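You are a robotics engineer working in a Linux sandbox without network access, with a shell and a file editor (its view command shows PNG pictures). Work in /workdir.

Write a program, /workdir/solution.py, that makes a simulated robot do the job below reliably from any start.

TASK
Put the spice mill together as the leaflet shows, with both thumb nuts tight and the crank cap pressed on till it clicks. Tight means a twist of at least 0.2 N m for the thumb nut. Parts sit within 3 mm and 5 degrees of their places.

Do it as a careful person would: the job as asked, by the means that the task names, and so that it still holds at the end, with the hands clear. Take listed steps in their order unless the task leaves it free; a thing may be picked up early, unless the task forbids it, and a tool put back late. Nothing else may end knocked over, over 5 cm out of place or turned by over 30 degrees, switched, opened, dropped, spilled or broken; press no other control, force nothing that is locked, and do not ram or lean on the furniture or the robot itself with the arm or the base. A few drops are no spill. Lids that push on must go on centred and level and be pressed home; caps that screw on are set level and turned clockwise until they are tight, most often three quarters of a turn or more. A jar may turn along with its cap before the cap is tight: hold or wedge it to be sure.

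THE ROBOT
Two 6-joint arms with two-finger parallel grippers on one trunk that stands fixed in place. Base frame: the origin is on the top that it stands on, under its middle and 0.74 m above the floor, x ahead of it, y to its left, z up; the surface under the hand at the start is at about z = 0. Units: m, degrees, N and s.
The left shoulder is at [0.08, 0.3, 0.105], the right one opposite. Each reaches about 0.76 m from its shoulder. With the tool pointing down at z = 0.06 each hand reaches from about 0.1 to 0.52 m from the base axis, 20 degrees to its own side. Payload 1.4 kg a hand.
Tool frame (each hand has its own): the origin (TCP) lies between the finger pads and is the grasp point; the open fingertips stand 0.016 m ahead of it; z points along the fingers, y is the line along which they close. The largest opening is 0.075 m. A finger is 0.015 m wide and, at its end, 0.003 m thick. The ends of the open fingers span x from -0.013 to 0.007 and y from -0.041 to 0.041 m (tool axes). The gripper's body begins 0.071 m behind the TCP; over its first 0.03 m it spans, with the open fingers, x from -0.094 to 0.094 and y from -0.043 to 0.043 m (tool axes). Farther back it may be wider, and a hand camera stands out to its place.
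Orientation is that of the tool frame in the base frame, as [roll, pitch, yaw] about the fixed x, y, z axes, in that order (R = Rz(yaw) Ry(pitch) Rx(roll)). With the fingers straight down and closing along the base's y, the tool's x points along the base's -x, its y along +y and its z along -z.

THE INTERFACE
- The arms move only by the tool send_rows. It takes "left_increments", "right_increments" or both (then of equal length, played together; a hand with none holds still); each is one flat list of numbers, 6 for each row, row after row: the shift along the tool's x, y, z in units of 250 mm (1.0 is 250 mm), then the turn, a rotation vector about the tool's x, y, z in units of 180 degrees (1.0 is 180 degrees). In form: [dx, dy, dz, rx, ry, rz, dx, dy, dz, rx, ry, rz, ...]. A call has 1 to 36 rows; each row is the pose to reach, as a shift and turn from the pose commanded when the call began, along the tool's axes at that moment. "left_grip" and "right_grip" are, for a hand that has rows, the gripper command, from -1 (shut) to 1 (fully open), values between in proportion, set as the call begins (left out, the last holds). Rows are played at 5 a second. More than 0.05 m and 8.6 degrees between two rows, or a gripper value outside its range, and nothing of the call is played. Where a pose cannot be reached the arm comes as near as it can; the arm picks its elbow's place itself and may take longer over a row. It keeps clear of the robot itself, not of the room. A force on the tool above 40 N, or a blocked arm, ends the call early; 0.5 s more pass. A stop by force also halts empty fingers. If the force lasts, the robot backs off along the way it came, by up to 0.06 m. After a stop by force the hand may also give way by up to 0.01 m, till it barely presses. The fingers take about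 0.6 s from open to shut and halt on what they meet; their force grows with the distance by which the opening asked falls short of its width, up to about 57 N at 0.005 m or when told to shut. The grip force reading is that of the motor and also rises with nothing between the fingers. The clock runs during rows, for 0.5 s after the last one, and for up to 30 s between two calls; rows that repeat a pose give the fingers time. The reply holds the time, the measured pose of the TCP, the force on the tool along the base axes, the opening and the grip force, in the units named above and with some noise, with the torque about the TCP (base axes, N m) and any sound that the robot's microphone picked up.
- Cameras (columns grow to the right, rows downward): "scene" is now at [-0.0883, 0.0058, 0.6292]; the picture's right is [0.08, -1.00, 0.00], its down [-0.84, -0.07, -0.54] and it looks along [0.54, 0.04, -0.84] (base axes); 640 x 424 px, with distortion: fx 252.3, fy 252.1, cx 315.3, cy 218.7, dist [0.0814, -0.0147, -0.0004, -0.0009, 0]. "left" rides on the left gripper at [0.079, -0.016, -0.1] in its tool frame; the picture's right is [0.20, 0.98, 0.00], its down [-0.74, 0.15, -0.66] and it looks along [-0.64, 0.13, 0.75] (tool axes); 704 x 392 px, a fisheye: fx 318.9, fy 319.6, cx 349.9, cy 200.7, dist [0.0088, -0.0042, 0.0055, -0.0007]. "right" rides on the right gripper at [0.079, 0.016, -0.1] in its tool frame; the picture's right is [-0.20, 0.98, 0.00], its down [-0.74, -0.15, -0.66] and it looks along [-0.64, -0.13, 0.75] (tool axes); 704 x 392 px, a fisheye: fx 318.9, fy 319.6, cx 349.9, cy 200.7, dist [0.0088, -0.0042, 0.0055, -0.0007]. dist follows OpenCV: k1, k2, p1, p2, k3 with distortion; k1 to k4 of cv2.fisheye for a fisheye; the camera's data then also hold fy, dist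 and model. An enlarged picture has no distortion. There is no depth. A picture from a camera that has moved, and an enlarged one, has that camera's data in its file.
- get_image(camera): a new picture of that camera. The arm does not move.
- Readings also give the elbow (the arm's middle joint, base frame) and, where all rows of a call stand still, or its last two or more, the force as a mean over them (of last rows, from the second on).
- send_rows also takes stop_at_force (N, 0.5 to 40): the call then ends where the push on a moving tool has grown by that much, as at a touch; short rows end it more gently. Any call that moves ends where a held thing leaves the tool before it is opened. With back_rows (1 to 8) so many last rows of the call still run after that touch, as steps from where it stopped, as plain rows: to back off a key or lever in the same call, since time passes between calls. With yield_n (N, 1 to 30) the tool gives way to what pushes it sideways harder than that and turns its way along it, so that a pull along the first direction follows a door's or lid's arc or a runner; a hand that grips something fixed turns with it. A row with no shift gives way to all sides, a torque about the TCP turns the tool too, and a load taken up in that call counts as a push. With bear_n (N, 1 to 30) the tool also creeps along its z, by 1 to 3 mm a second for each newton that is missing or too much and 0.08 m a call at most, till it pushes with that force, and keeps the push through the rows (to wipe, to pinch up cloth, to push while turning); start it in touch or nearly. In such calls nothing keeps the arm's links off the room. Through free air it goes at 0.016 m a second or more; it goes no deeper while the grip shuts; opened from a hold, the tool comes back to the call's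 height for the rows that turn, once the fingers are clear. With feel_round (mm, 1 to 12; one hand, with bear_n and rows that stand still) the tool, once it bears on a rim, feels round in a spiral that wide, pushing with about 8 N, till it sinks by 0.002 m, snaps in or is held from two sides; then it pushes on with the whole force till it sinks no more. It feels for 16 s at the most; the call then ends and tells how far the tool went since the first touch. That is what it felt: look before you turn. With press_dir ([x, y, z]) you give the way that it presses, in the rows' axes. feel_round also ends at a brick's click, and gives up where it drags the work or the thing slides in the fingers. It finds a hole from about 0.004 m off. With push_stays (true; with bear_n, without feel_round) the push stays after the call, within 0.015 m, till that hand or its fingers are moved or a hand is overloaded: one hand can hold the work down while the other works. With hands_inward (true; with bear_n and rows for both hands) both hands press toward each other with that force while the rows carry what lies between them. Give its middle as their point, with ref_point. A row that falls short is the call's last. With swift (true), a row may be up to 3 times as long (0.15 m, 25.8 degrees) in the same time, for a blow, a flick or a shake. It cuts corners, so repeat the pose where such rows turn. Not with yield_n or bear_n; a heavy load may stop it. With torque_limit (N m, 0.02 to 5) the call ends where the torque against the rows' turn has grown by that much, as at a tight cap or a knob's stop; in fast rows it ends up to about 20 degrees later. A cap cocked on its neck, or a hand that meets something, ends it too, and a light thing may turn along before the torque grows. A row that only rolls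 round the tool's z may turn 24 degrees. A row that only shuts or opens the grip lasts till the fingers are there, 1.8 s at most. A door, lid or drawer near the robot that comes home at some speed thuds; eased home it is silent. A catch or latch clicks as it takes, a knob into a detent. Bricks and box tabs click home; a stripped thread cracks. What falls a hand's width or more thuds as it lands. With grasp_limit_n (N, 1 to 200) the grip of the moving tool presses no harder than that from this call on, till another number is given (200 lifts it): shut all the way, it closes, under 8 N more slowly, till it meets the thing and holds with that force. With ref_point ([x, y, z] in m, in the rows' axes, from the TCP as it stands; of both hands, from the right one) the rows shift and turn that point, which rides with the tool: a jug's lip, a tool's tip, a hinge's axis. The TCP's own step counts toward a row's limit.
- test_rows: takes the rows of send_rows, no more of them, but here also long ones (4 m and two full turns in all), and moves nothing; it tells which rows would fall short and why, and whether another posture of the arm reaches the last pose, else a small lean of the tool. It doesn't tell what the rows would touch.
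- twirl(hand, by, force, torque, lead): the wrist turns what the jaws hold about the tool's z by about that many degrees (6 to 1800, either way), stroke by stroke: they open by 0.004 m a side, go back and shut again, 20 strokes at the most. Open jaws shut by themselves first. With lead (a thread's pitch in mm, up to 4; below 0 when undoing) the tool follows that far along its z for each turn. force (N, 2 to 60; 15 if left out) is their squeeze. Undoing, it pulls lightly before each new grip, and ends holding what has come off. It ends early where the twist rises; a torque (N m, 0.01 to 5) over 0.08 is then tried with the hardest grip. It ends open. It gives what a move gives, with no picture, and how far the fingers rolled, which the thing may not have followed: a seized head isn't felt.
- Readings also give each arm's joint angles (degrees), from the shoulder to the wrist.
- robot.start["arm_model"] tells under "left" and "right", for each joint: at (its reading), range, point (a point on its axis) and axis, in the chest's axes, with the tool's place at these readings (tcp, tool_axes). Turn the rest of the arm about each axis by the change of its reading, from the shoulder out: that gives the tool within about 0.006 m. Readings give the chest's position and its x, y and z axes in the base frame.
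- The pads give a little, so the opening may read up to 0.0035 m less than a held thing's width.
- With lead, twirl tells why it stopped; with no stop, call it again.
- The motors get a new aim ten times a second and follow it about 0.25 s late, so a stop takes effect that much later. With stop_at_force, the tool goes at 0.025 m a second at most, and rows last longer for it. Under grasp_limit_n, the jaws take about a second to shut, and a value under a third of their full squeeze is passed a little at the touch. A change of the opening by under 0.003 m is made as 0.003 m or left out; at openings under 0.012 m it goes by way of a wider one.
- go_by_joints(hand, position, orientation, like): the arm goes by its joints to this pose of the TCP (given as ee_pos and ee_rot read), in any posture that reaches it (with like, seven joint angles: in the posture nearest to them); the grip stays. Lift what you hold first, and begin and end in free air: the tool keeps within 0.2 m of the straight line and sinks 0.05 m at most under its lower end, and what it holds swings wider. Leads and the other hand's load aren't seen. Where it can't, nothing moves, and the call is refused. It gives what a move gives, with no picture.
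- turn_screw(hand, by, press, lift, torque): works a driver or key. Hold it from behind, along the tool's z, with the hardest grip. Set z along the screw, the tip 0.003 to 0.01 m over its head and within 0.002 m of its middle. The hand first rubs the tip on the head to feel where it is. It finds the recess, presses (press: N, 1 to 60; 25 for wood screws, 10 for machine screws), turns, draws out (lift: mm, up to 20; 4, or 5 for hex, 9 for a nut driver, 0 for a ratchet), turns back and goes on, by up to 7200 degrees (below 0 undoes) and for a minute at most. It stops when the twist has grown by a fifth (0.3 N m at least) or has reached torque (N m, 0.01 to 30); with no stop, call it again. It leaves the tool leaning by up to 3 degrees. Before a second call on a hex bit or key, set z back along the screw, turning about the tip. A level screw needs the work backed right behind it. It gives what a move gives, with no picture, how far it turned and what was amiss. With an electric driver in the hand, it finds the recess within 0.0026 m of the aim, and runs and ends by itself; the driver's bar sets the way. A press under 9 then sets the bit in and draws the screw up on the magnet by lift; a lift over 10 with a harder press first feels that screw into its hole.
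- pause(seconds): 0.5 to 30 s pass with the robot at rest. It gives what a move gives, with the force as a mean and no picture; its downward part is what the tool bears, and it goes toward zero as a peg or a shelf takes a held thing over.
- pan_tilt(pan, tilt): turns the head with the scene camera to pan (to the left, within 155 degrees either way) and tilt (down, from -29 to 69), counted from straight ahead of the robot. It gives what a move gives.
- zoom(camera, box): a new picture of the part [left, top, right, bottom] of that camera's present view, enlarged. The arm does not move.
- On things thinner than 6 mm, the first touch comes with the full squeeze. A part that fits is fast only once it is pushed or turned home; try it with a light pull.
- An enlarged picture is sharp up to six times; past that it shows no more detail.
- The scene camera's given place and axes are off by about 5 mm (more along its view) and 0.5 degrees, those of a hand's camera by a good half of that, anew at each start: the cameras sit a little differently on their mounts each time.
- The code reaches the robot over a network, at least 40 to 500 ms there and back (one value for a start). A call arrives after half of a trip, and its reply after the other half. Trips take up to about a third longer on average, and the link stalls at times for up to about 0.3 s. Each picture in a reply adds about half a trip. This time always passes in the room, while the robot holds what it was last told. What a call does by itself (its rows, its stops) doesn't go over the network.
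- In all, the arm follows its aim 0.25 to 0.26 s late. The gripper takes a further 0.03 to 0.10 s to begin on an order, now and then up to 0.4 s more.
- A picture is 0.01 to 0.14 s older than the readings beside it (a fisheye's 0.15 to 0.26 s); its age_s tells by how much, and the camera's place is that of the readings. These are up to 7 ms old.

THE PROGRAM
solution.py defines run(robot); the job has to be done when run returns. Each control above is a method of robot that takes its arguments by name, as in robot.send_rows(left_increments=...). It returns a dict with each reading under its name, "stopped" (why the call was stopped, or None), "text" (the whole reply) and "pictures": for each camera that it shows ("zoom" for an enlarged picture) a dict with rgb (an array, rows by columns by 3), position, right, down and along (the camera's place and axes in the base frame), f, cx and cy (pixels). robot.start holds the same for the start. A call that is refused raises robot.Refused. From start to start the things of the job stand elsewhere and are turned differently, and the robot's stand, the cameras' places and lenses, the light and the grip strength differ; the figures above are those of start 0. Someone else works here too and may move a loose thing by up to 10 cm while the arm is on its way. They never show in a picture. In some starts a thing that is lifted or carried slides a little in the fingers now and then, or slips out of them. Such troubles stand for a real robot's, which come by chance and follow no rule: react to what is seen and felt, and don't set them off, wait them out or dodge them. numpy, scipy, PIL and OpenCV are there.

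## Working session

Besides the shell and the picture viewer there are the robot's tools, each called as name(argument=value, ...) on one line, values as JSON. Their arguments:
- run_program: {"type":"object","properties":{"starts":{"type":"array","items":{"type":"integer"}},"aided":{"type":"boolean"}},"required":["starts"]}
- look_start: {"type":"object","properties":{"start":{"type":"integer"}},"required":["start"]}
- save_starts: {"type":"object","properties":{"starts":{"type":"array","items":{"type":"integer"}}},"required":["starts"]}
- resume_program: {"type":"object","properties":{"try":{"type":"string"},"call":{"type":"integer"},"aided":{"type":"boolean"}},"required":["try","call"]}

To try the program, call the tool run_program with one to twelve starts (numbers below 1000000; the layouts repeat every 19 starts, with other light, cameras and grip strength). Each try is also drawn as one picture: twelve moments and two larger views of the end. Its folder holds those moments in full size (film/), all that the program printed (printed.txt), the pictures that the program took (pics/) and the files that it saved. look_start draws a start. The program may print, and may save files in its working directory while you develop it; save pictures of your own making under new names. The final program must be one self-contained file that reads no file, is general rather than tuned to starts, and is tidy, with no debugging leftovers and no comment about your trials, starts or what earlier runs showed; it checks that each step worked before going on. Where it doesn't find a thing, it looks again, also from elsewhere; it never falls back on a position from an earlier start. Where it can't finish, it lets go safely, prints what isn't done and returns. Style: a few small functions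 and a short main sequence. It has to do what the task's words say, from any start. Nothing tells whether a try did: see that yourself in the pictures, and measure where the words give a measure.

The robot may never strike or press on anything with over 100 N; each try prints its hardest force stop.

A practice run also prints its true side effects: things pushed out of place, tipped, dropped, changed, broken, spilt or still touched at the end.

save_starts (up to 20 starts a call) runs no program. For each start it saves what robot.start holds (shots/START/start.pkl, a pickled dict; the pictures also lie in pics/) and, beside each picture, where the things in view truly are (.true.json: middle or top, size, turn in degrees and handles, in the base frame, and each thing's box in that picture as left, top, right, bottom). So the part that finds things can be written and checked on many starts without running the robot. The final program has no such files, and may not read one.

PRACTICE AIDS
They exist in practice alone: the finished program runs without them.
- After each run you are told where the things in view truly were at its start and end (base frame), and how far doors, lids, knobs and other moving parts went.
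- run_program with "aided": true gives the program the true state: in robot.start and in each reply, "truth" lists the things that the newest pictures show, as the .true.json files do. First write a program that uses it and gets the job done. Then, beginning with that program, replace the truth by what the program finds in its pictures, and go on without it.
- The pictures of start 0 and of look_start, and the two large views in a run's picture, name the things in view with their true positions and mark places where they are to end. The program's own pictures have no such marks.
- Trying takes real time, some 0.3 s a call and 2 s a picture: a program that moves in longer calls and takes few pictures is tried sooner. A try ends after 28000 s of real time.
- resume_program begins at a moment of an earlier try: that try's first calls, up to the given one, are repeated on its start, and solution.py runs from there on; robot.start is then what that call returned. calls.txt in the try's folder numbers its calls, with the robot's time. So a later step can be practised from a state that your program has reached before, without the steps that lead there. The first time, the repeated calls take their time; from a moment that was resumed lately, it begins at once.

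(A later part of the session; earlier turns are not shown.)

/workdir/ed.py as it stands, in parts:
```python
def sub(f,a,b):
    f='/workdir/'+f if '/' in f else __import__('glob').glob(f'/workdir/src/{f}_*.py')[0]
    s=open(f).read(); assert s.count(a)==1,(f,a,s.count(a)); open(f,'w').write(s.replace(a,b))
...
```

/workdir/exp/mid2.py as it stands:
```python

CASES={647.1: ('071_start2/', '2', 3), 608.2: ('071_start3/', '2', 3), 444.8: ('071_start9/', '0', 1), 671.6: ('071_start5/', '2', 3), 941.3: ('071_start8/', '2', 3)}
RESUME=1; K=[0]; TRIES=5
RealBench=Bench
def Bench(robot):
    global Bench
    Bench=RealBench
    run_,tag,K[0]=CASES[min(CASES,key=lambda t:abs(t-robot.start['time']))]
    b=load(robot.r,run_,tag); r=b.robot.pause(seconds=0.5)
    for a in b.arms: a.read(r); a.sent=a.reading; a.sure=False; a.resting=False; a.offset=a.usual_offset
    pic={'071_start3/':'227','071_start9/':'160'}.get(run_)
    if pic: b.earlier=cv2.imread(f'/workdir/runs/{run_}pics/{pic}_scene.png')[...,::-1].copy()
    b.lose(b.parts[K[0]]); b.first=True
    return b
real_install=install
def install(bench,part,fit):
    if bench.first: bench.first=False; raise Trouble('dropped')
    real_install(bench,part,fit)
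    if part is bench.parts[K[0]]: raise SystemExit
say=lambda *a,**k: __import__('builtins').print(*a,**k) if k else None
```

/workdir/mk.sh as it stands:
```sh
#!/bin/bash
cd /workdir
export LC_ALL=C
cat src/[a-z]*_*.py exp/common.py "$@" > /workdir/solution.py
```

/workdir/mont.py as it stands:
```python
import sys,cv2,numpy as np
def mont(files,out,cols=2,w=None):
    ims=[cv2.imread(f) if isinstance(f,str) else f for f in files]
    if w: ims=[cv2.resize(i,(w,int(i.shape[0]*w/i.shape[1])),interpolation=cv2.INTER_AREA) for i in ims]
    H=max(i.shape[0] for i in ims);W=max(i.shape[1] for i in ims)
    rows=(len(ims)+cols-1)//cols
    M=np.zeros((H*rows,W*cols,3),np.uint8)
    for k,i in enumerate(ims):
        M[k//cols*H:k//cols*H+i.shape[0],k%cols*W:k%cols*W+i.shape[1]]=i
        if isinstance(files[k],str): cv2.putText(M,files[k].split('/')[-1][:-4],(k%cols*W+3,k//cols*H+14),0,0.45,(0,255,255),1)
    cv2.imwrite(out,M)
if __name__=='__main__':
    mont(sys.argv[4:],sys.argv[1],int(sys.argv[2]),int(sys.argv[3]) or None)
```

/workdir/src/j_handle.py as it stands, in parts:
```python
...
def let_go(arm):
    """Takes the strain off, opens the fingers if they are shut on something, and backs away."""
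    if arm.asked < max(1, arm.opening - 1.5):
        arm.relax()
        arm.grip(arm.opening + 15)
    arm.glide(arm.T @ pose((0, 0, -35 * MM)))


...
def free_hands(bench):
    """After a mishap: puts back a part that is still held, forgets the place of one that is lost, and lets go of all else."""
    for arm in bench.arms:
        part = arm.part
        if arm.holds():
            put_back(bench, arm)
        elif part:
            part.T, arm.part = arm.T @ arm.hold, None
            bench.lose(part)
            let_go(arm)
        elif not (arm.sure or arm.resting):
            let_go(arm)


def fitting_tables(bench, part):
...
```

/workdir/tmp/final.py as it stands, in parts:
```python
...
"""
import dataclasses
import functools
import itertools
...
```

```bash
cd /workdir && P=runs/081_start9/pics; python3 mont.py /tmp/m.png 3 420 $P/250_zoom.png $P/253_zoom.png $P/255_left.png $P/256_zoom.png $P/258_left.png $P/263_zoom.png; sed -n 520,700p old/final_080.py
```

```text
            offset, trust = self.match(uv, normal, blur)
            local = apply(inv(frame) @ T, points)
            rates = np.array([((self.pixels(apply(frame @ twist(d * 1e-5), local)) - uv) * normal).sum(1) for d in np.eye(6)]).T / 1e-5
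            step, drift = np.zeros(6), untwist(inv(frame) @ T @ inv(prior) @ frame)
            for _ in range(4):
                weight = np.sqrt(trust / (1 + (2 * (offset - rates @ step) / blur) ** 2) * min(1, 60 / len(uv))) / (0.5 * blur)
                step = np.linalg.lstsq(np.vstack([rates * weight[:, None], np.diag(stiffness)]),
                                       np.r_[offset * weight, -drift * stiffness], rcond=None)[0]
            T = frame @ twist(step) @ inv(frame) @ T
        return T, trust.mean()

    def locate(self, shape, prior, doubt, frame=None, others=(), guesses=12, fits=3):
        """Like fit, but from the best of several guesses within the doubt."""
        frame = level(prior) if frame is None else frame
        spread = np.array(doubt) * UNITS
        poses = [frame @ twist(d * spread) @ inv(frame) @ prior for d in SCATTER[:guesses]]
        reach = 2 * max(doubt[:3]) + 2
        starts = self.search(shape, poses, reach, others, flat=doubt[2] == 0)[:fits] + [prior]
        slack = min(3.0, 0.06 * shape.radius / MM + 0.3)
        results = [self.fit(shape, T, prior, doubt, frame, others, slack) for T in starts]
        return max(results, key=lambda result: result[1])

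    def merit(self, shape, found, others):
        """How good a fit is: by the share of the edges that agree, and by their number."""
        return found[1] + 0.15 * np.log1p(len(self.edges(shape, found[0], others, most=9999)[0]))

    def askew(self, shape, found, prior, doubt, frame, others):
        """A fit, or if it is poor, a clearly better one from a wide search."""
        wide = self.locate(shape, prior, doubt, frame, others, guesses=100, fits=6) if found[1] < 0.62 else found
        return wide if wide[1] > found[1] + 0.05 else found

    def twisted(self, shape, found, others):
        """A fit, or a clearly better one with the shape turned about its own axis."""
        starts = self.search(shape, [found[0] @ pose(z=turn) for turn in range(-39, 40, 3)], 2, others)[:3]
        fits = [self.fit(shape, T, T, (1, 1, 1, 0.5, 0.5, 3), T, others) for T in starts]
        best = max(fits, key=lambda fit: self.merit(shape, fit, others))
        return best if self.merit(shape, best, others) > self.merit(shape, found, others) + 0.05 else found


# ---------------------------------------------------------------- telling things from the table

CELL = 2 * MM
TABLE = np.stack([*np.mgrid[0:360, -310:310] * CELL, np.zeros((360, 620))], -1)


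def cover(shape, T, eye, margin=0):
    """The cells of the table that a shape hides from the eye, and a margin of cells round them."""
    mask = np.zeros(TABLE.shape[:2], np.uint8)
    for corners in shape.pieces:
        rays = apply(T, corners) - eye
        cells = (eye - TABLE[0, 0] + rays * eye[2] / np.maximum(-rays[:, 2:], 0.02))[:, 1::-1] / CELL
        cv2.fillConvexPoly(mask, cv2.convexHull(cells.round().astype(np.int32)), 1)
    return cv2.dilate(mask, np.ones((2 * margin + 1,) * 2)) > 0


def open_table(view, known):
    """The cells of the table that show in the view beside the known shapes."""
    cells = view.inside(view.pixels(TABLE)) & (unit(TABLE - view.eye) @ view.T[:3, 2] > 0.5)
    for shape, T in (*known, *view.blinds):
        cells &= ~cover(shape, T, view.eye, 3)
    return cells


def over_table(view, image):
    """What an image taken from the view shows in front of each cell of the table."""
    return cv2.remap(image, view.pixels(TABLE).astype(np.float32), None, cv2.INTER_LINEAR)


def tints(view, cells, shiny):
    """Which of these cells look warm (wood, brass) and which dark (steel) against the bare table; shiny steel shows by its shade."""
    tone = np.log(over_table(view, view.rgb) + 8.0)
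    tone -= np.median(tone[cells], axis=0)
    light = np.where(cells, tone.mean(2), 0).astype(np.float32)
    light -= cv2.morphologyEx(light, cv2.MORPH_CLOSE, np.ones((41, 41)))
    dark = cv2.morphologyEx(np.uint8(light < -0.28), cv2.MORPH_CLOSE, np.ones((7, 7))) > 0 if shiny else light < -0.5
    return cells & (tone[..., 0] - tone[..., 2] > 0.4), cells & dark


def largest_patch(mask):
    count, labels, stats, _ = cv2.connectedComponentsWithStats(cv2.morphologyEx(mask.astype(np.uint8), cv2.MORPH_OPEN, np.ones((3, 3))))
    return labels == 1 + stats[1:, 4].argmax() if count > 1 and stats[1:, 4].max() >= 16 else None


def best_stand(view, shape, poses, reach, others=(), doubt=(5, 5, 0, 0, 0, 5)):
    """The pose on the table, within reach (mm) of one of these, in which a shape fits best, and how well it does."""
    starts = view.search(shape, poses, reach, others, flat=True)[:5]
    return max((view.fit(shape, T, T, doubt, level(T, shape.middle), others) for T in starts), key=lambda found: found[1])


def on_ray(point, eye, z):
    """The place at a height on the line from a point to the eye."""
    return point + (eye - point) * (z - point[2]) / (eye[2] - point[2])


def rests(thing, fallen):
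    """The poses, over the origin, in which a thing stays on the table."""
    attitudes = {fall.down: fall.turned(0) for fall in thing.falls if fallen}
    return [thing.shape.grounded(R) for R in [np.eye(4)] * (thing.shape is not SPINDLE) + [*attitudes.values()]]


def best_rest(view, thing, stands, spot, reach, others):
    """How a thing that is seen against a spot fits best, when turned and slid from one of these poses over the origin."""
    shape, fallen, fits = thing.shape, thing.lost_at is not None, []
    doubt = (5, 5, 3, 2, 2, 5) if fallen else (5, 5, 0, 0, 0, 5)
    for T in stands:
        place = on_ray(spot, view.eye, apply(T, shape.middle)[2]) * (1, 1, 0)
        turns = np.arange(0, 360 / (thing.turns if abs(T[2, 2]) > 0.99 else 1), 15 if shape.small else 7.5)
        fits.append(best_stand(view, shape, [pose(place, z=turn) @ T for turn in turns], reach, others, doubt))
    return max(fits, key=lambda fit: view.merit(shape, fit, others), default=(None, 0))


def propped(view, shape, found, others):
    """A fit, or if it is poor, a clearly better one with the shape leaning on something."""
    T, share = found
    wide = view.askew(shape, found, T, (8, 8, 8, 14, 14, 8), level(T, shape.middle), others) if share > 0.3 else found
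    return wide if share < 0.5 or lean(inv(T) @ wide[0]) > 8 else found


def recognise(view, things, patch, known, cells, warm, dark):
    """Which of the things makes a patch on the table, and its pose."""
    spot, options = TABLE[patch].mean(0), [(0, None, None)]
    for thing in things:
        shape, fallen = thing.shape, thing.lost_at is not None
        if not 0.3 < cover(shape, pose(spot) @ shape.grounded(np.eye(4)), view.eye).sum() / patch.sum() < 7 + 8 * fallen:
            continue
        found = best_rest(view, thing, rests(thing, fallen), spot, 0.6 * shape.radius / MM + 10 + 15 * fallen, known)
        T, share = propped(view, shape, found, known) if fallen and not shape.small else found
        if share > 0.55:
            covered = cover(shape, T, view.eye)
            shown, explained = (covered & cells).sum(), (covered & patch).sum() / patch.sum()
            filled = (covered & (warm if thing.warm else warm | dark)).sum() / max(shown, 1)
            enough = (0.2, 0.8 - share) if fallen else (0.35 if share > 0.76 else 1.45 - share, 0.45)
            if shown > min(400, (1.1 - share) * covered.sum()) and explained > enough[0] and filled > enough[1]:
                options.append((view.merit(shape, (T, share), known) + explained / 2, thing, T))
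    return max(options, key=lambda option: option[0])[1:]


# ---------------------------------------------------------------- an arm

JITTER = np.array([0.1, 0.2, 0.25, 0.18, 0.1, 0.1])   # degrees by which a small step of each joint may be off
BACKLASH = np.array([0.17, 0, 0, 0, 0.15, 0.12])      # degrees to each side
STIFFNESS = np.radians([80, 80, 80, 10, 10, 10])      # N m a degree
REST = np.array([5, -25, 75, 60, 90, 0.0])            # a posture out of the scene camera's way
SUBSETS = np.array(list(itertools.product((0, 1), repeat=6)))[1:]


class Arm:
    """An arm with its fingers and camera. Poses and joint angles are the true ones, as far as they are known."""

    def __init__(self, robot, name):
        self.robot, self.name, self.side = robot, name, 1 if name == "left" else -1
        self.usual_offset, self.offset, self.slack, self.motors = np.zeros((4, 6))
        self.part, self.hold, self.width, self.asked = None, None, 0, 75
        self.resting, self.sounds, self.mishaps = False, "", []
        self.lag = np.array([[-0.4, -1.65, -1.15, -1.3, -1.0, -0.95], [0.4, 1.3, 0.9, 1.2, 1.0, 1.0]])
        self.read(robot.start)
        self.sent, self.sure = self.reading, False
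        self.mount = self.given_mount = inv(self.reading) @ camera_pose(robot.start["pictures"][name])
        self.lens = View(robot.start["pictures"][name], self.mount)

    def read(self, reply):
        self.sounds += reply.get("heard") or ""
        self.reading = pose(reply[self.name + "_ee_pos"], *reply[self.name + "_ee_rot"])
        self.opening = reply[self.name + "_grip_width"] / MM
        motors = np.delete(reply[self.name + "_joint angles"], 2)
        self.slack, self.motors = np.clip(self.slack - (motors - self.motors), -BACKLASH, BACKLASH), motors
        self.stopped = reply.get("stopped") or next((key for key in reply if "out of reach" in key), None)
        if self.stopped:
            self.sent, self.sure = self.reading, False

    @property
    def q(self):
        return inverse(self.side, self.reading) + self.offset + self.slack

    @property
    def T(self):
        return forward(self.side, self.q)

    @property
    def aim(self):
        return inverse(self.side, self.sent) + self.offset
```

View /tmp/m.png

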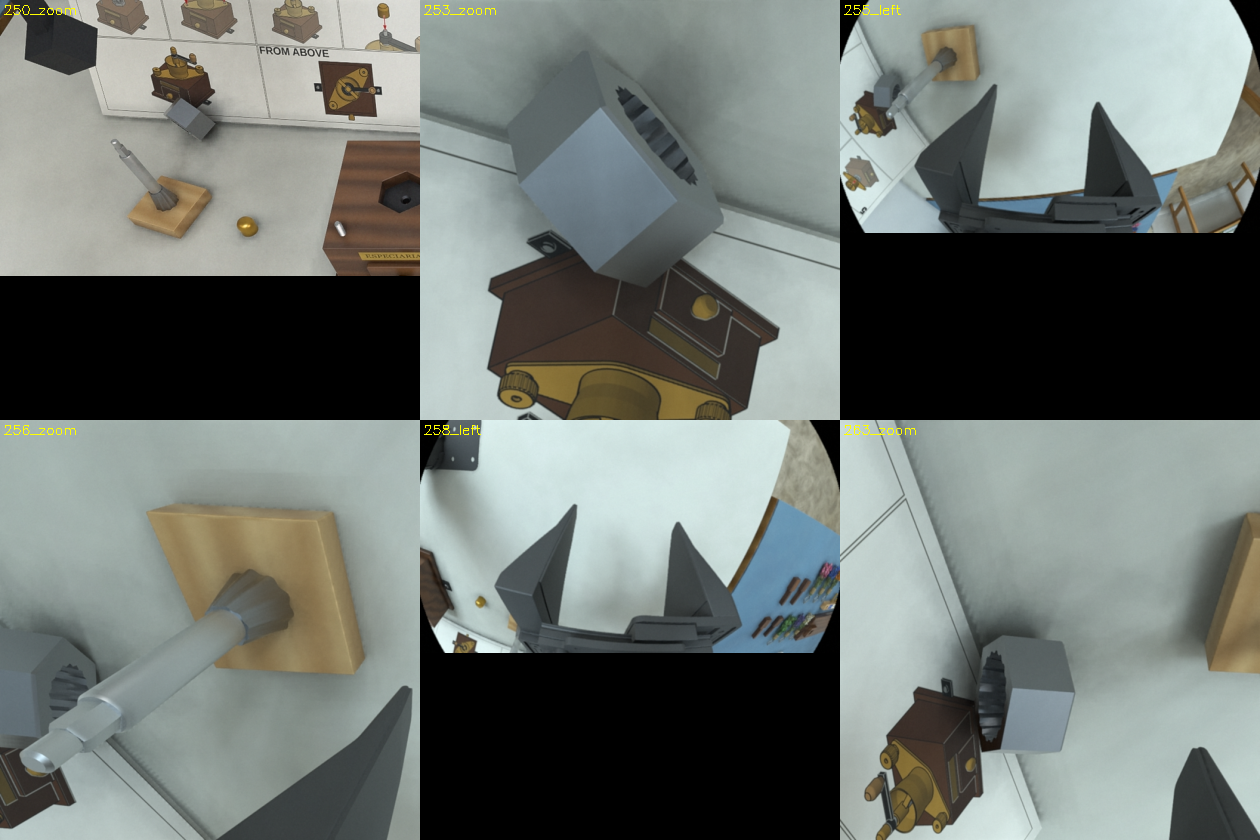

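resume_program(try="071_start3", call=278)

```text
start 3: the program ran to its end; ended at 636 s after 18 calls; force stops 0; side effects: none; picture: runs/082_start3/film.png
truly, at the start (base frame, m): mill drawer middle [0.306, 0.155, 0.02], turned -95.0 degrees; ring burr middle [0.147, 0.193, 0.013], turned -107.0 degrees; burr spindle middle [0.334, 0.295, 0.063], turned -103.0 degrees; brass hopper middle [0.427, -0.169, 0.032], turned 39.0 degrees; mill crank middle [0.198, -0.121, 0.016], turned -44.0 degrees; thumb nut middle [0.211, 0.078, 0.009], turned 63.0 degrees; thumb nut middle [0.42, -0.364, 0.009], turned -179.0 degrees; crank cap middle [0.255, 0.261, 0.009], turned 131.0 degrees; spindle block middle [0.334, 0.295, 0.008], turned -103.0 degrees; leaflet middle [0.578, 0.182, 0.133], turned -97.0 degrees
truly, at the end (base frame, m): mill drawer middle [0.29, -0.019, 0.029], turned -90.0 degrees; ring burr middle [0.325, -0.02, 0.073], turned -150.0 degrees; burr spindle middle [0.325, -0.019, 0.107], turned -151.0 degrees; brass hopper middle [0.405, -0.084, 0.086], turned 77.0 degrees; mill crank middle [0.198, -0.121, 0.016], turned -44.0 degrees; thumb nut middle [0.211, 0.078, 0.009], turned 63.0 degrees; thumb nut middle [0.42, -0.364, 0.009], turned -179.0 degrees; crank cap middle [0.255, 0.261, 0.009], turned 131.0 degrees; spindle block middle [0.333, 0.295, 0.008], turned -103.0 degrees
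```

```bash
cd /workdir; grep -v "share.*merit" runs/082_start3/log.txt | cut -c1-200 | head -60; ls runs/082_start3/pics | grep png | head -30 | tr '\n' ' '; cat runs/081_start9/pics/253_zoom.json
```

```text
   NOTE 197 send_rows right hand out of reach, approached as far as the arm can: row 6 (row 6: joint 4 at its end (1 is at the shoulder); short by 0.009 m and 0.0 degrees) {'right hand out of reach, a
Mishap: the right arm was stopped (right hand out of reach, approached as far as the arm can).
Mishap: dropped.
   NOTE 200 send_rows left hand out of reach, approached as far as the arm can: row 6 (row 6: joint 4 at its end (1 is at the shoulder); short by 0.018 m and 5.0 degrees) {'left hand out of reach, app
Mishap: the left arm was stopped (left hand out of reach, approached as far as the arm can).
   NOTE 201 send_rows left hand out of reach, approached as far as the arm can: row 3 (row 3: joint 4 at its end (1 is at the shoulder); short by 0.02 m and 6.0 degrees) {'left hand out of reach, appr
Mishap: the left arm was stopped (left hand out of reach, approached as far as the arm can).
   NOTE 202 send_rows left hand out of reach, approached as far as the arm can: row 1 (row 1: joint 4 at its end (1 is at the shoulder); short by 0.025 m and 7.0 degrees) {'left hand out of reach, app
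Mishap: the left arm was stopped (left hand out of reach, approached as far as the arm can).
   NOTE 203 send_rows left hand out of reach, approached as far as the arm can: row 1 (row 1: joint 4 at its end (1 is at the shoulder); short by 0.026 m and 7.0 degrees) {'left hand out of reach, app
Mishap: the left arm was stopped (left hand out of reach, approached as far as the arm can).
   NOTE 204 send_rows left hand out of reach, approached as far as the arm can: row 1 (row 1: joint 4 at its end (1 is at the shoulder); short by 0.026 m and 7.0 degrees) {'left hand out of reach, app
Mishap: the left arm was stopped (left hand out of reach, approached as far as the arm can).
   NOTE 205 send_rows left hand out of reach, approached as far as the arm can: row 1 (row 1: joint 4 at its end (1 is at the shoulder); short by 0.026 m and 7.0 degrees) {'left hand out of reach, app
Mishap: the left arm was stopped (left hand out of reach, approached as far as the arm can).
   NOTE 206 send_rows left hand out of reach, approached as far as the arm can: row 1 (row 1: joint 4 at its end (1 is at the shoulder); short by 0.03 m and 8.0 degrees) {'left hand out of reach, appr
Mishap: the left arm was stopped (left hand out of reach, approached as far as the arm can).
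   NOTE 207 send_rows left hand out of reach, approached as far as the arm can: row 1 (row 1: joint 4 at its end (1 is at the shoulder); short by 0.029 m and 8.0 degrees) {'left hand out of reach, app
Mishap: the left arm was stopped (left hand out of reach, approached as far as the arm can).
Not done: fit the hopper, fit the thumb nut, fit the thumb nut, fit the crank, fit the crank cap, point the crank.
325_right.png 343_scene.png {"position": [0.3141, 0.4293, 0.2354], "right": [-0.2526, 0.9666, -0.0448], "down": [0.5873, 0.1899, 0.7867], "along": [0.7689, 0.1724, -0.6157], "f": 1754.7, "cx": 342.0, "cy": 828.5, "age_s": 0.171}
```

```bash
cd /workdir && sed -n 700,1010p old/final_080.py
```

```text
        return inverse(self.side, self.sent) + self.offset

    def jump(self, q):
        """Goes by the robot's own joint move, after which the commanded pose is known for sure."""
        T = forward(self.side, q - self.offset)
        reply = self.robot.go_by_joints(hand=self.name, position=T[:3, 3].tolist(), like=np.insert(q, 2, 0).tolist(),
                                        orientation=Rotation.from_matrix(T[:3, :3]).as_euler("xyz", degrees=True).tolist())
        self.sent, self.sure = T, True
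        self.read(reply)

    def play(self, aims, opening=None, **options):
        """Leads the joints through these aims, in rows as long as allowed."""
        last, rows, pace = self.aim - self.offset, [], 2.8 if options.get("swift") else 1
        for aim in np.clip(np.array(aims) - self.offset, LOW + 0.5, HIGH - 0.5):
            fifths = [forward(self.side, q) for q in np.linspace(last, aim, 6)]
            rates = np.array([apart(a, b, (0, 0, 0)) for a, b in zip(fifths, fifths[1:])]) * 5
            shift, turn = norm(rates[:, :3], axis=1).max(), norm(rates[:, 3:], axis=1).max()
            count = int(max(shift / 40, turn / 8, abs(aim - last).max() / 9) / pace) + 1
            rows += [forward(self.side, q) for q in np.linspace(last, aim, count + 1)[1:]]
            last = aim
        if opening is not None:
            self.asked = min(opening, 75)
            options[self.name + "_grip"] = float(self.asked / 37.5 - 1)
        for k in range(0, len(rows), 36):
            steps = [untwist(inv(self.sent) @ T) / np.repeat([0.25, np.pi], 3) for T in rows[k:k + 36]]
            reply = self.robot.send_rows(**{self.name + "_increments": np.ravel(steps).tolist()}, **options)
            self.sent = rows[k:k + 36][-1]
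            self.read(reply)
            if self.stopped:
                raise Trouble(f"the {self.name} arm was stopped ({self.stopped})")
        if abs(last - inverse(self.side, self.reading)).max() > 15:
            self.sent, self.sure = self.sent if self.sure else self.reading, False
            raise Trouble(f"the {self.name} arm is held up")

    def lead(self, change):
        """How far ahead of the joints to aim so that they make this change against their friction."""
        way = np.clip(change / 0.15, -1, 1)
        return self.lag.mean(0) + way * ((self.lag[1] - self.lag[0]) / 2 + BACKLASH) - (1 - abs(way)) * self.slack

    def travel(self, waypoints, **options):
        """Moves through joint waypoints, pausing at each so that no corner is cut, and comes to rest."""
        points = [self.q, *waypoints]
        aims = [b + self.lead(b - a) for a, b in zip(points, points[1:]) if abs(b - a).max() > 0.1 for _ in range(2)]
        self.play(aims + 2 * (aims[-1:] or [self.aim]), **options)

    def adapt(self, before, way):
        """Learns by how much the joints that have just moved stay behind their aims."""
        for j in np.flatnonzero((self.motors - before) * way > 0.15):
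            row = int(way[j] > 0)
            self.lag[row, j] += 0.4 * (self.aim[j] - self.offset[j] - self.motors[j] - self.lag[row, j])

    def follow(self, poses, **options):
        """Moves the tool through these poses, one a row."""
        path, before = np.array([inverse(self.side, T) for T in (self.T, *poses)]), self.motors
        leads = self.lead(np.diff(path, axis=0))
        self.play([path[0] + 0.7 * leads[0], *(path[1:] + leads), *[path[-1] + leads[-1]] * 2], **options)
        if norm(self.T[:3, 3] - poses[-1][:3, 3]) < min(5 * MM, 0.4 * norm((poses[-1] - forward(self.side, path[0]))[:3, 3])):
            self.adapt(before, np.sign(path[-1] - path[-2]) * (abs(path[-1] - path[-2]) > 0.15))

    def glide(self, T, step=8, **options):
        """Moves the tool along a straight line, by about step mm a row."""
        change = untwist(inv(self.T) @ T)
        count = int(max(norm(change[:3]) / MM, 2 * np.degrees(norm(change[3:]))) / step) + 1
        self.follow([self.T @ twist(change * (k + 1) / count) for k in range(count)], **options)

    def best_nudge(self, T, point, within):
        """The change of as few joints as will do to bring the tool to a pose."""
        error, rates = apart(self.T, T, point) / within, jacobian(self.side, self.q, point) / np.array(within)[:, None]
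        changes = [np.linalg.solve(used.T @ used + 0.1 * np.eye(6), used.T @ error) for used in rates * SUBSETS[:, None]]
        return min(changes, key=lambda d: ((error - rates @ d) ** 2).sum() + ((rates * (d != 0) * JITTER) ** 2).sum())

    def settle(self, T, point=(0, 0, 0), within=(1, 1, 1, 1, 1, 1), tries=6):
        """Nudges the joints until a point of the tool is at its place within so many mm and degrees."""
        extra = np.zeros(6)
        for _ in range(tries):
            if (abs(apart(self.T, T, point)) < within).all():
                break
            change, before = self.best_nudge(T, point, within), self.motors
            way = np.sign(change)
            aim = self.q + change + self.lead(way) + way * extra
            self.play([(self.aim + aim) / 2, aim, aim])
            extra = np.where((self.motors - before) * way > 0.15, 0, extra + 0.15 * abs(way))
            self.adapt(before, way)

    def dip(self, depth, point):
        """Lowers a point of the tool (mm) by the shoulder alone, which keeps it to a known line."""
        way = np.sign(depth) * np.eye(6)[1]
        goal = self.q[1] - depth / jacobian(self.side, self.q, point)[2, 1]
        for extra in (0, 0.3, 0.6, 0.9):
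            change = (goal - self.q[1]) * abs(way)
            if change @ way < 0.15:
                break
            aim = self.q + change + self.lead(way) + extra * way
            self.play([(self.aim + aim) / 2, aim, aim])

    def press(self, force, point, shake=0.0):
        """Pushes a point of the tool with a force (N), shaking the joints loose by so many degrees if asked."""
        torques = np.degrees(jacobian(self.side, self.q, point)[:3].T * MM) @ force
        aim = self.q + self.lag.mean(0) + torques / STIFFNESS
        swing = np.sign(shake) * (self.lag[1] - self.lag[0]) / 2 + shake * np.array([0.3, 0, 0, 1, 1, 2])
        phases = np.arange(16)[:, None] * np.pi / 4 + (0, 0, 0, 1.6, 0, 0.8)
        shakes = aim + swing * np.cos(phases) * (1, 0, 0, 1, 1, 1)
        self.play([(self.aim + aim) / 2, aim, *(shakes if shake else [aim] * 2), aim])

    def relax(self):
        """Takes the strain off the joints."""
        self.play([self.q + self.lead(np.zeros(6))] * 2)

    def grip(self, opening, **options):
        self.play([self.aim] * 2, opening=opening, **options)

    def holds(self):
        return self.part is not None and abs(self.opening - self.width + 1.5) < min(5, 0.45 * self.width)

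    def cloud(self):
        points = hand_cloud(self.side, int(np.ceil(self.opening / 5)) * 5)
        return np.vstack([points, apply(self.hold, self.part.shape.cloud)]) if self.part else points

    def look(self, at=None, radius=0.0):
        """A picture from the hand; enlarged round a place, if one is given."""
        if at is None:
            picture = self.robot.get_image(camera=self.name)["pictures"][self.name]
        else:
            square = self.lens.box_round(apply(inv(self.T), at), radius, border=90)
            picture = self.robot.zoom(camera=self.name, box=square)["pictures"]["zoom"]
        self.reading = camera_pose(picture) @ inv(self.given_mount)
        return View(picture, self.T @ self.mount, [(fingers(round(self.opening)), self.T), (palm(self.side, round(self.opening)), self.T)])

    def wake(self):
        """Lifts the hand out of the scene camera's way and checks its own camera."""
        self.play([[self.q[0], 0, 88, 75, 90, 0]], opening=75)
        self.travel([REST])
        self.jump(REST)
        self.align_camera()
        self.resting = True

    def align_camera(self):
        """Finds the camera's true place on the hand from where it sees the fingertips."""
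        view, tips = self.look(self.T[:3, 3], 0.052), fingers(round(self.opening, 1))
        view.blinds = []
        T = view.locate(tips, self.T, (3, 3, 3, 0.1, 0.1, 0.4), self.T)[0]
        self.mount = inv(T) @ self.T @ self.mount
        self.lens.T, self.lens.eye = self.mount, self.mount[:3, 3]

    def learn(self, seen, known):
        """Corrects the joint angles from a thing that was seen at one pose and is known to be at another."""
        self.offset = self.offset + inverse(self.side, known @ inv(seen) @ self.T) - self.q


# ---------------------------------------------------------------- choosing how to take a part

TILTS = (0, 8, 16, 24, 32, 40, 48)


class Space:
    """What an arm must keep clear of while the other one rests. The robot guards its own body by its readings."""

    def __init__(self, arm, pieces):
        body = [(np.eye(4), c) for c in (MAST, *ROBOT.pieces)] + [(pose(p), LIMB) for p in limbs(-arm.side, REST)]
        body += [(forward(-arm.side, REST), HAND), (pose((0, 0.3, 0)), SHOULDER), (pose((0, -0.3, 0)), SHOULDER)]
        self.arm, self.room, self.body, self.upper_arm = arm, Room(body + pieces), Room(body), Room([(np.eye(4), UPPER_ARM)])

    def gaps(self, q, cloud):
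        side, reading = self.arm.side, q - self.arm.usual_offset
        return np.r_[self.room.arm_gaps(side, q, cloud), self.body.arm_gaps(side, reading, cloud) - 4,
                     self.upper_arm.gaps(inv(arm_frames(side, q)[0]) @ forward(side, reading), cloud)]

    def clearance(self, q, cloud):
        return float(self.gaps(q, cloud).min())


def joint_room(arm, T):
    """How far (degrees) the joints are from their limits at a tool pose."""
    q = inverse(arm.side, T) - arm.offset
    return min((q - LOW).min(), (HIGH - q).min(), (155 - q[2]) / 2, (q[2] - 32) / 2)


def ease(arm, room, poses, opening):
    """How well the tool poses suit the arm: above 0 they can be done, and 10 is ample. Postures of a mishap count less."""
    joints = min(joint_room(arm, T) for T in poses) - 2
    if joints < -5:
        return 1.5 * joints
    postures = [inverse(arm.side, T) for T in poses]
    gap = min(room.clearance(q, hand_cloud(arm.side, opening)) for q in postures)
    return min(10, 1.5 * joints, gap - 3) - sum(5 * np.exp(-(norm(postures[0] - q) / 30) ** 2) for q in arm.mishaps)


def taking_ease(arm, room, shape, T, tool, width):
    """The ease of taking a shape at T by eye, or of putting it there, with this tool pose on it."""
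    at, over = T @ tool, standoff(shape, T, tool, 15)
    score = ease(arm, room, [at, moved(at, z=25), over], min(75, width + 20))
    if score > -12:
        score -= np.clip(4 - room.room.gap(np.eye(4), np.linspace(apply(over, arm.lens.eye), at[:3, 3], 20)), 0, 8)
    return score


def fitting_ease(arm, room, T, tool, width, entry):
    """The ease of bringing a held part to T from its entry."""
    return ease(arm, room, [moved(T @ tool, *shift) for shift in ((0, 0, 0), entry, np.add(entry, (0, 0, 8)))], min(75, width + 10))


def ease_table(arm, room, grip, part, T, entry=None):
    """The ease of taking an upright part at T, or of fitting it there from the entry, for each tilt and heading."""
    table = np.full((len(TILTS), len(ALL_ROUND)), -99.0)
    for (i, tilt), heading in itertools.product(enumerate(TILTS), grip.headings if entry is None else ALL_ROUND):
        tool = grip.tool(heading, tilt)
        if entry is None:
            score = taking_ease(arm, room, part.shape, T, tool, grip.width)
        else:
            score = fitting_ease(arm, room, T, tool, grip.width, entry)
        table[i, heading // 15] = score - 0.12 * tilt - 0.01 * abs(inverse(arm.side, T @ tool)[5])
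    return table


def both(a, b):
    """The ease of doing two things: mainly that of the harder one."""
    return min(a, b) + 0.1 * min(abs(a - b), 10)


@dataclasses.dataclass
class Plan:
    """How a part is taken, and the pose to which it is brought."""
    ease: float
    arm: Arm = None
    width: float = 0
    tool: np.ndarray = None
    T: np.ndarray = None
    start: np.ndarray = None      # of a fallen part's poses that come to the same, the one that is meant

    def __lt__(self, other):
        return self.ease < other.ease


def pair_up(part, arm, grip, taking, leaving, T):
    """The best plan for bringing a part to T, or to a turned pose in which it is the same."""
    score, tilt, heading, turn = max((both(taking[i, heading // 15], leaving[i, (heading + turn) // 15 % 24]), tilt, heading, turn)
                                     for i, tilt in enumerate(TILTS) for heading in grip.headings
                                     for turn in range(0, 360, 360 // part.turns))
    return Plan(score, arm, grip.width, grip.tool(heading, tilt), T @ pose(z=turn))


def vantages(arm, room, point, tilts=(0, 20, 40)):
    """Tool poses, well clear of everything, from which the hand's camera has the point in view."""
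    poses = []
    for yaw, tilt, distance in itertools.product(ALL_ROUND[::2], tilts, (0.21, 0.29)):
        R = hand_down((0, 0, 0), yaw, tilt)
        T = pose(point - apply(R, arm.lens.eye + distance * unit(np.array([-0.42, 0.1 * arm.side, 0.9])))) @ R
        if joint_room(arm, T) > 6 and room.clearance(inverse(arm.side, T), hand_cloud(arm.side, 75)) > 40:
            poses.append(T)
    return poses


def raised(arm, q):
    """The posture q, and others above it that the arm can take."""
    bent = [q - (0, shoulder, elbow, 0, 0, 0) for shoulder, elbow in ((8, 0), (16, 0), (28, 0), (0, 20), (15, 20), (20, 45))]
    upright = [inverse(arm.side, moved(forward(arm.side, q), z=z)) for z in (60, 120)]

    def sound(p):
        wrist = pose(z=arm.side * p[0])[:2, :2] @ ((forward(arm.side, p) @ inv(WRIST_TO_TOOL))[:2, 3] - (0.06, 0.3 * arm.side))
        return wrist[0] > 0.07 and (p - arm.offset > LOW + 3).all() and (p - arm.offset < HIGH - 3).all()
    return [q] + [p for p in bent + upright if sound(p)]


def route(arm, room, goal):
    """Joint waypoints to the goal that keep clear of the room; the hand rises as far as that takes."""
    cloud, start = arm.cloud(), arm.q
    ends = [(np.minimum(0.7 * gaps, gaps), q) for q in (start, goal) for gaps in [room.gaps(q, cloud)]]

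    @functools.cache
    def margin(a, b):
        path = np.linspace(a, b, int(abs(np.subtract(b, a)).max() / 2.5) + 2)
        needs = np.min([gaps + 2.5 * abs(path - q).max(1, keepdims=True) for gaps, q in ends], axis=0).clip(None, 25)
        return min((room.gaps(q, cloud) - need).min() for q, need in zip(path, needs))
    ways = [np.array([start, up, over, goal]) for up in raised(arm, start) for over in raised(arm, goal)]
    ways.sort(key=lambda way: abs(np.diff(way, axis=0)).max(1).sum() + abs(way[1] - start).max() + abs(way[2] - goal).max())
    best = (-np.inf, None)
    for way in ways:
        legs = list(map(tuple, way))
        least = min(margin(*legs[:2]), margin(*legs[2:]))
        least = min(least, margin(*legs[1:3])) if least > best[0] else least
        if least > best[0]:
            best = least, way[1:]
        if least >= 0:
            break
    return best[1]


# ---------------------------------------------------------------- the bench: what stands where

class Bench:
    """The arms and all that is known of the things on the table."""

    def __init__(self, robot):
        self.robot, self.arms = robot, [Arm(robot, "left"), Arm(robot, "right")]
        self.parts = new_parts()
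        self.drawer, _, self.spindle, self.hopper, *self.nuts, self.crank, _ = self.parts
        self.mill, self.block, self.leaflet = Thing("mill", MILL), Thing("block", BLOCK, 4), Thing("leaflet", LEAFLET)
        self.overview, self.earlier, self.scene_fix = None, None, np.eye(4)

    def things(self, *but):
        held = [arm.part for arm in self.arms]
        return [t for t in (self.mill, self.block, self.leaflet, *self.parts) if t.T is not None and t not in (*but, *held)]

    def room(self, arm, *but):
        walls = [(np.eye(4), TOP)] + [(self.mill.T, WALL)] * (self.mill.T is not None)
        return Space(arm, walls + [piece for thing in self.things(*but) for piece in solid(thing)])

    def blinds(self, thing, view, *but):
        """The shapes that may hide the thing in a view."""
        line = np.linspace(view.eye, apply(thing.T, thing.shape.middle), 30)
        shapes = [(t.shape, t.T) for t in self.things(thing, self.leaflet, *but)]
```

```bash
cd /workdir && head -3 runs/082_start3/log.txt | cut -c1-1500; sed -n 270,290p runs/071_start3/calls.txt; cat ed.py; sed -n 1,55p exp/common.py
```

```text
   NOTE 197 send_rows right hand out of reach, approached as far as the arm can: row 6 (row 6: joint 4 at its end (1 is at the shoulder); short by 0.009 m and 0.0 degrees) {'right hand out of reach, approached as far as the arm can': 'row 6 (row 6: joint 4 at its end (1 is at the shoulder); short by 0.009 m and 0.0 degrees)'}
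Mishap: the right arm was stopped (right hand out of reach, approached as far as the arm can).
Mishap: dropped.
270 581.4 s zoom
271 588.2 s send_rows
272 588.5 s zoom
273 595.0 s send_rows
274 599.1 s send_rows
275 599.5 s get_image
276 603.9 s send_rows
277 607.8 s send_rows
278 608.2 s get_image
279 610.9 s send_rows
280 612.1 s go_by_joints
281 616.0 s send_rows
282 617.1 s go_by_joints
283 617.4 s get_image
284 618.0 s get_image
285 618.6 s get_image
286 619.2 s zoom
287 624.0 s zoom
288 628.3 s zoom
289 632.8 s zoom
290 633.5 s zoom
def sub(f,a,b):
    f='/workdir/'+f if '/' in f else __import__('glob').glob(f'/workdir/src/{f}_*.py')[0]
    s=open(f).read(); assert s.count(a)==1,(f,a,s.count(a)); open(f,'w').write(s.replace(a,b))
def cut(f,a,b,new):
    f=__import__('glob').glob(f'/workdir/src/{f}_*.py')[0]
    s=open(f).read(); assert s.count(a)==1,(f,a,s.count(a)); i=s.index(a); j=s.index(b,i+1) if b else len(s); open(f,'w').write(s[:i]+new+s[j:])


import pickle,time
DEBUG=1
RESUME=None
np.set_printoptions(precision=2,suppress=True,linewidth=200)
SN=[0]
say=print
LOG=open('log.txt','w')
def print(*a,**k): say(*a,**k,file=LOG,flush=True)
def snap(v,items,tag):
    im=v.rgb[...,::-1].copy()
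    for shape,T,others in items:
        p,uv,n=v.edges(shape,T,others,most=1500)
        if len(uv):
            o,t=v.match(uv,n,1.5)
            for u,tt in zip(uv,t): cv2.circle(im,tuple(int(x) for x in u*16),14,(0,255,0) if tt>.3 else (0,0,255),-1,cv2.LINE_AA,4)
    SN[0]+=1; cv2.imwrite(f'd{SN[0]:03d}_{tag}.jpg',im); return f'#{SN[0]}'
NAME={'mill drawer':0,'ring burr':1,'burr spindle':2,'brass hopper':3,'thumb nut':4,'mill crank':6,'crank cap':7}
def tpose(t):
    n=t['name']; c=t['centre']; T=pose((c[0],c[1],max(t['foot_top_z'][0],0)),z=t['yaw'])
    if n=='mill drawer': return T@pose(z=90)@pose((-0.034,0,0))
    if n in('ring burr',): return T@pose(z=90)
    if n=='burr spindle': return T@pose(z=90)
    if n=='mill crank': return T@pose((-0.0355,0,0))
    if n=='leaflet': return T@pose(z=90)@pose((-0.096,0,0))
    return T
def show_truth(b,*names):
    r=b.robot.get_image(camera='scene')
    for t in r.get('truth',[]):
        if t['name'] in names: print('TRUTH',t['name'],apply(inv(b.mill.T),t['centre'])*1000,t['yaw'],t.get('tilt'),t['foot_top_z'])
def report(b):
    for t in (b.mill,b.block,b.leaflet,*b.parts):
        if t.T is None: print('  ',t.name,'MISSING'); continue
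        near=[x for x in b.robot.truth.values() if t.name.split()[-1] in x['name'] and t.name!='mill' and (t.name!='crank' or 'cap' not in x['name'])]
        x=min(near,key=lambda x:norm(tpose(x)[:2,3]-t.T[:2,3])) if near else None
        print('  ',t.name,t.T[:3,3]*1000,round(heading(t.T)),apart(tpose(x),t.T,(0,0,0)) if x else '')
class Tap:
    def __init__(s,robot,n=0): s.r=robot; s.n=n; s.start=robot.start; s.Refused=robot.Refused; s.truth={}; s.t=0
    def __getattr__(s,k):
        f=getattr(s.r,k)
        def g(**kw):
            s.n+=1; r=f(**kw); s.last=r; s.t=r.get('time',s.t)
            for x in r.get('truth',[]): s.truth[x['name']+(str(np.round(x['centre'],2)) if x['name']=='thumb nut' else '')]=x
            t=r['text']
            if r.get('stopped'): print('   STOP',s.n,r['stopped'])
            for l in t.split('\n'):
                if not l.startswith(('time','left_','right_','chest','head pan','taken','stops so far','left joints allow','right joints allow')) and l!=r.get('stopped') and 'f, cx and cy' not in l: print('   NOTE',s.n,k,l[:300],{x:r[x] for x in r if not x.startswith(('time','left_','right_','chest','head','text','stopped','pictures','truth','left joints','right joints'))})
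            return r
        return g
def save(b,tag):
    st=dict(n=b.robot.n,things=[{k:v for k,v in vars(t).items() if k in('T','fitted','lost_at')} for t in (b.mill,b.block,b.leaflet,*b.parts)],
      arms=[{k:(b.parts.index(v) if k=='part' and v else v.data if k=='lens' else {} if k=='reply' else v) for k,v in vars(a).items() if k!='robot'} for a in b.arms],
      rest={k:v for k,v in vars(b).items() if isinstance(v,(np.ndarray,int,float,bool))})
    pickle.dump(st,open(f'ck_{tag}.pkl','wb')); print('CHECKPOINT',tag,b.robot.n,'t',b.robot.t)
```

```bash
cd /workdir && python3 - <<'E'
from ed import *
sub('a','import dataclasses\n','import contextlib\nimport dataclasses\n')
sub('j','''        elif not (arm.sure or arm.resting):
            let_go(arm)
''','''        elif not (arm.sure or arm.resting):
            with contextlib.suppress(Trouble):   # backing away may be out of the arm's reach
                let_go(arm)
''')
E
./mk.sh exp/mid2.py; grep -n "def inspect" -A22 src/i_bench.py; grep -n "def best_rest" -A24 src/fa_survey.py
```

```text
152:    def inspect(self, part, stands):
153-        """Looks from close by at how a part lies, of the ways given; forgets its pose if it is not there."""
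154-        middle = apply(part.T, part.shape.middle)
155-        arm = self.peer(middle, part.T[:3, 2])
156-        if arm:
157-            view = arm.look(middle, part.shape.radius + 22 * MM)
158-            others = self.blinds(part, view)
159-            T, share = propped(view, part.shape, best_rest(view, part, stands, middle, 22, others), others)
160-            if DEBUG: print('  inspect', part.name, round(share, 2), round(lean(T)), apply(T, part.shape.middle) / MM, snap(view, [(part.shape, T, others)], 'inspect')); keep_view(self, view, part, middle)
161-            gap = part.shape.heights(T).min() / MM
162-            part.T = moved(T, z=-gap * (gap < 20)) if share > 0.56 else None
163-        if part.T is not None:
164-            part.lost_at = None
165-
166:    def inspect_finds(self):
167-        for part in self.parts:
168-            if part.T is not None and part.lost_at is not None:
169-                self.inspect(part, rests(part, True))
170-
171-    def changed(self, shape, T):
172-        """The place, if any, on the table behind the largest patch of a shape that looks other than before."""
173-        view = self.overview
174-        change = abs(np.log(over_table(view, view.rgb) + 20.0) - np.log(over_table(view, self.earlier) + 20.0)).max(2)
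175-        patch = None if T is None else largest_patch((change > 0.25) & cover(shape, T, view.eye))
176-        return [] if patch is None else [TABLE[patch].mean(0)]
177-
178-    def search_nooks(self, part, leads):
179-        """Looks for a lost part that lies on the mill, is caught over its seat, or leans on the mill or the leaflet."""
180-        shape, topped = part.shape, self.hopper.fitted
181-        if part is self.spindle:
182-            part.T = self.mill.T @ part.seat
183-            self.inspect(part, TOPPLED)
184-        spots = self.changed(TOWER, self.mill.T) + [apply(self.mill.T, (0, 0, 0.14))] * topped
185-        lying = [[moved(T, z=z) for T in rests(part, True)] for z in (73.2, 121.3)[:1 + topped]]
186-        caught = [moved(shape.grounded(R), z=part.seat[2, 3] / MM + part.entry[2] / 4) for R in (np.eye(4), pose(x=40), pose(y=40))]
187-        hung = [pose((0, 0, 0.085), x=55) @ pose(z=turn) @ pose(-shape.middle) for turn in range(0, 180, 30)]
188-        nooks = [*itertools.product(spots, (*lying, caught)), *[(spot, hung) for spot in leads[:1] + spots if part is self.hopper],
62:def best_rest(view, thing, stands, spot, reach, others):
63-    """How a thing that is seen against a spot fits best, when turned and slid from one of these poses over the origin."""
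64-    shape, fallen, fits = thing.shape, thing.lost_at is not None, []
65-    doubt = (5, 5, 3, 2, 2, 5) if fallen else (5, 5, 0, 0, 0, 5)
66-    for T in stands:
67-        place = on_ray(spot, view.eye, apply(T, shape.middle)[2]) * (1, 1, 0)
68-        turns = np.arange(0, 360 / (thing.turns if abs(T[2, 2]) > 0.99 else 1), 15 if shape.small else 7.5)
69-        fits.append(best_stand(view, shape, [pose(place, z=turn) @ T for turn in turns], reach, others, doubt))
70-        if DEBUG and fallen: print(f'     {thing.name} {-T[2, :3]} share {fits[-1][1]:.2f} merit {view.merit(shape, fits[-1], others):.2f} heading {heading(fits[-1][0]):.0f}')
71-    return max(fits, key=lambda fit: view.merit(shape, fit, others), default=(None, 0))
72-
73-
74-def propped(view, shape, found, others):
75-    """A fit, or if it is poor, a clearly better one with the shape leaning on something."""
76-    T, share = found
77-    wide = view.askew(shape, found, T, (8, 8, 8, 14, 14, 8), level(T, shape.middle), others) if share > 0.3 else found
78-    return wide if share < 0.5 or lean(inv(T) @ wide[0]) > 8 else found
79-
80-
81-def recognise(view, things, patch, known, cells, warm, dark):
82-    """Which of the things makes a patch on the table, and its pose."""
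83-    spot, options = TABLE[patch].mean(0), [(0, None, None)]
84-    for thing in things:
85-        shape, fallen = thing.shape, thing.lost_at is not None
86-        if not 0.3 < cover(shape, pose(spot) @ shape.grounded(np.eye(4)), view.eye).sum() / patch.sum() < 7 + 8 * fallen:
```

resume_program(try="071_start3", call=278)

```text
start 3: the program ran to its end; ended at 880 s after 102 calls; force stops 0; side effects: none; picture: runs/083_start3/film.png
truly, at the start (base frame, m): mill drawer middle [0.306, 0.155, 0.02], turned -95.0 degrees; ring burr middle [0.147, 0.193, 0.013], turned -107.0 degrees; burr spindle middle [0.334, 0.295, 0.063], turned -103.0 degrees; brass hopper middle [0.427, -0.169, 0.032], turned 39.0 degrees; mill crank middle [0.198, -0.121, 0.016], turned -44.0 degrees; thumb nut middle [0.211, 0.078, 0.009], turned 63.0 degrees; thumb nut middle [0.42, -0.364, 0.009], turned -179.0 degrees; crank cap middle [0.255, 0.261, 0.009], turned 131.0 degrees; spindle block middle [0.334, 0.295, 0.008], turned -103.0 degrees; leaflet middle [0.578, 0.182, 0.133], turned -97.0 degrees
truly, at the end (base frame, m): mill drawer middle [0.29, -0.019, 0.029], turned -90.0 degrees; ring burr middle [0.325, -0.02, 0.073], turned -150.0 degrees; burr spindle middle [0.325, -0.019, 0.107], turned -151.0 degrees; brass hopper middle [0.405, -0.084, 0.086], turned 77.0 degrees; mill crank middle [0.198, -0.121, 0.016], turned -44.0 degrees; thumb nut middle [0.211, 0.078, 0.009], turned 63.0 degrees; thumb nut middle [0.42, -0.364, 0.009], turned -179.0 degrees; crank cap middle [0.255, 0.261, 0.009], turned 131.0 degrees; spindle block middle [0.333, 0.295, 0.008], turned -103.0 degrees; leaflet middle [0.578, 0.182, 0.133], turned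 -97.0 degrees
```

```bash
cd /workdir; grep -v "share.*merit" runs/083_start3/log.txt | cut -c1-160 | head -70; ls runs/083_start3/pics | grep png | head -30 | tr '\n' ' '
```

```text
   NOTE 197 send_rows right hand out of reach, approached as far as the arm can: row 6 (row 6: joint 4 at its end (1 is at the shoulder); short by 0.009 m and 0
Mishap: dropped.
   NOTE 199 send_rows right hand out of reach, approached as far as the arm can: row 3 (row 3: joint 4 at its end (1 is at the shoulder); short by 0.012 m and 1
  check block shown 1.00 share 0.80
  check thumb nut shown 1.00 share 0.72
  check thumb nut shown 1.00 share 0.74
  check crank shown 1.00 share 0.82
  check crank cap shown 0.99 share 0.94
  patch [ 0.06 -0.55] 1412 None #1
  patch [ 0.49 -0.09] 1009 None #2
  patch [0.04 0.53] 463 None #3
  patch [ 0.11 -0.22] 96 None #4
  patch [0.1  0.22] 63 None #5
  inspect hopper 0.44 91 [366.45 -30.35 119.02] #6
  inspect hopper 0.21 1 [352.59 -57.37 127.86] #7
  sight 0.67 [-1.01  1.97 -1.16 -0.03 -0.41 -0.06] #8
  spot spindle 0.74 [-0.15 -0.07  0.28  0.57 -0.   -0.29] #9
  confirm spindle True [-0.15 -0.07  0.28  0.57 -0.   -0.29]
turn hopper (0, 1, -0.115) 8.6 right tilts 11 50 lean 55 16 [ 0.04 -0.45] [ 0.31 -0.26]
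turn hopper (0, 1, -0.115) 5.3 right tilts 5 44 lean 55 16 [ 0.04 -0.45] [ 0.36 -0.24]
  spot hopper 0.08 [-32.04  -1.96   4.4    0.05   0.06  -1.24] #10
Mishap: the hopper is not where it was.
  check block shown 1.00 share 0.80
  check thumb nut shown 1.00 share 0.73
  check thumb nut shown 1.00 share 0.76
  check crank shown 1.00 share 0.82
  check crank cap shown 0.99 share 0.94
  patch [ 0.06 -0.55] 1268 None #11
  patch [ 0.49 -0.09] 1018 None #12
  patch [0.04 0.53] 507 None #13
  patch [ 0.11 -0.22] 96 None #14
  patch [0.1  0.22] 63 None #15
  inspect hopper 0.3 82 [372.77 -29.96 109.58] #16
  inspect hopper 0.22 1 [356.54 -60.57 128.46] #17
  sight 0.84 [-1.7   1.8  -0.61 -0.45 -0.32 -0.17] #18
  spot spindle 0.74 [-0.42  0.5   0.06  0.01  0.31 -1.22] #19
  confirm spindle True [-0.42  0.5   0.06  0.01  0.31 -1.22]
turn hopper (0, 1, -0.115) 6.8 right tilts 11 50 lean 55 16 [ 0.04 -0.45] [ 0.31 -0.26]
turn hopper (0, 1, -0.115) 4.0 right tilts 5 44 lean 55 16 [ 0.04 -0.45] [ 0.36 -0.24]
  spot hopper 0.09 [ -8.73 -27.86   9.72   0.05  -0.07  -1.94] #20
Mishap: the hopper is not where it was.
  check block shown 1.00 share 0.79
  check thumb nut shown 1.00 share 0.72
  check thumb nut shown 1.00 share 0.75
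  check crank shown 1.00 share 0.82
  check crank cap shown 0.99 share 0.94
  patch [ 0.06 -0.55] 1319 None #21
    hopper [-0.12  0.7  -0.71] share 0.69 shown 0.00 filled 0.00 of patch 0.00
  patch [ 0.49 -0.09] 1012 None #22
  patch [0.04 0.53] 566 None #23
  patch [ 0.11 -0.22] 97 None #24
  patch [0.1  0.22] 63 None #25
  inspect hopper 0.41 92 [376.2  -28.68 123.52] #26
  inspect hopper 0.19 0 [356.26 -57.36 129.94] #27
  sight 0.82 [-1.39 -1.68 -0.6   0.69 -0.24  0.35] #28
  spot spindle 0.79 [-0.41  0.56  0.06 -0.17 -0.31 -1.27] #29
  confirm spindle True [-0.41  0.56  0.06 -0.17 -0.31 -1.27]
turn hopper (0, 1, -0.115) 3.7 right tilts 11 50 lean 55 16 [ 0.04 -0.45] [ 0.31 -0.26]
turn hopper (0, 1, -0.115) 0.5 right tilts 5 44 lean 55 16 [ 0.04 -0.45] [ 0.36 -0.24]
  spot hopper 0.07 [ 11.46 -30.53   9.44  -0.06   0.05  -0.56] #30
Mishap: the hopper is not where it was.
  check block shown 1.00 share 0.80
  check thumb nut shown 1.00 share 0.72
  check thumb nut shown 1.00 share 0.76
  check crank shown 1.00 share 0.82
  check crank cap shown 0.99 share 0.95
  patch [ 0.06 -0.55] 1263 None #31
    hopper [ 0.1   0.84 -0.53] share 0.79 shown 0.00 filled 0.00 of patch 0.00
  patch [ 0.49 -0.09] 1009 None #32
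  patch [0.04 0.53] 498 None #33
325_right.png 339_scene.png 340_scene.png 341_zoom.png 342_zoom.png 343_zoom.png 344_zoom.png 345_zoom.png 347_zoom.png 350_zoom.png 354_zoom.png 355_zoom.png 357_zoom.png 362_scene.png 363_scene.png 364_zoom.png 365_zoom.png 366_zoom.png 367_zoom.png 368_zoom.png 370_zoom.png 373_zoom.png 377_zoom.png 378_zoom.png 380_zoom.png 385_scene.png 386_scene.png 387_zoom.png 388_zoom.png 389_zoom.png 
```

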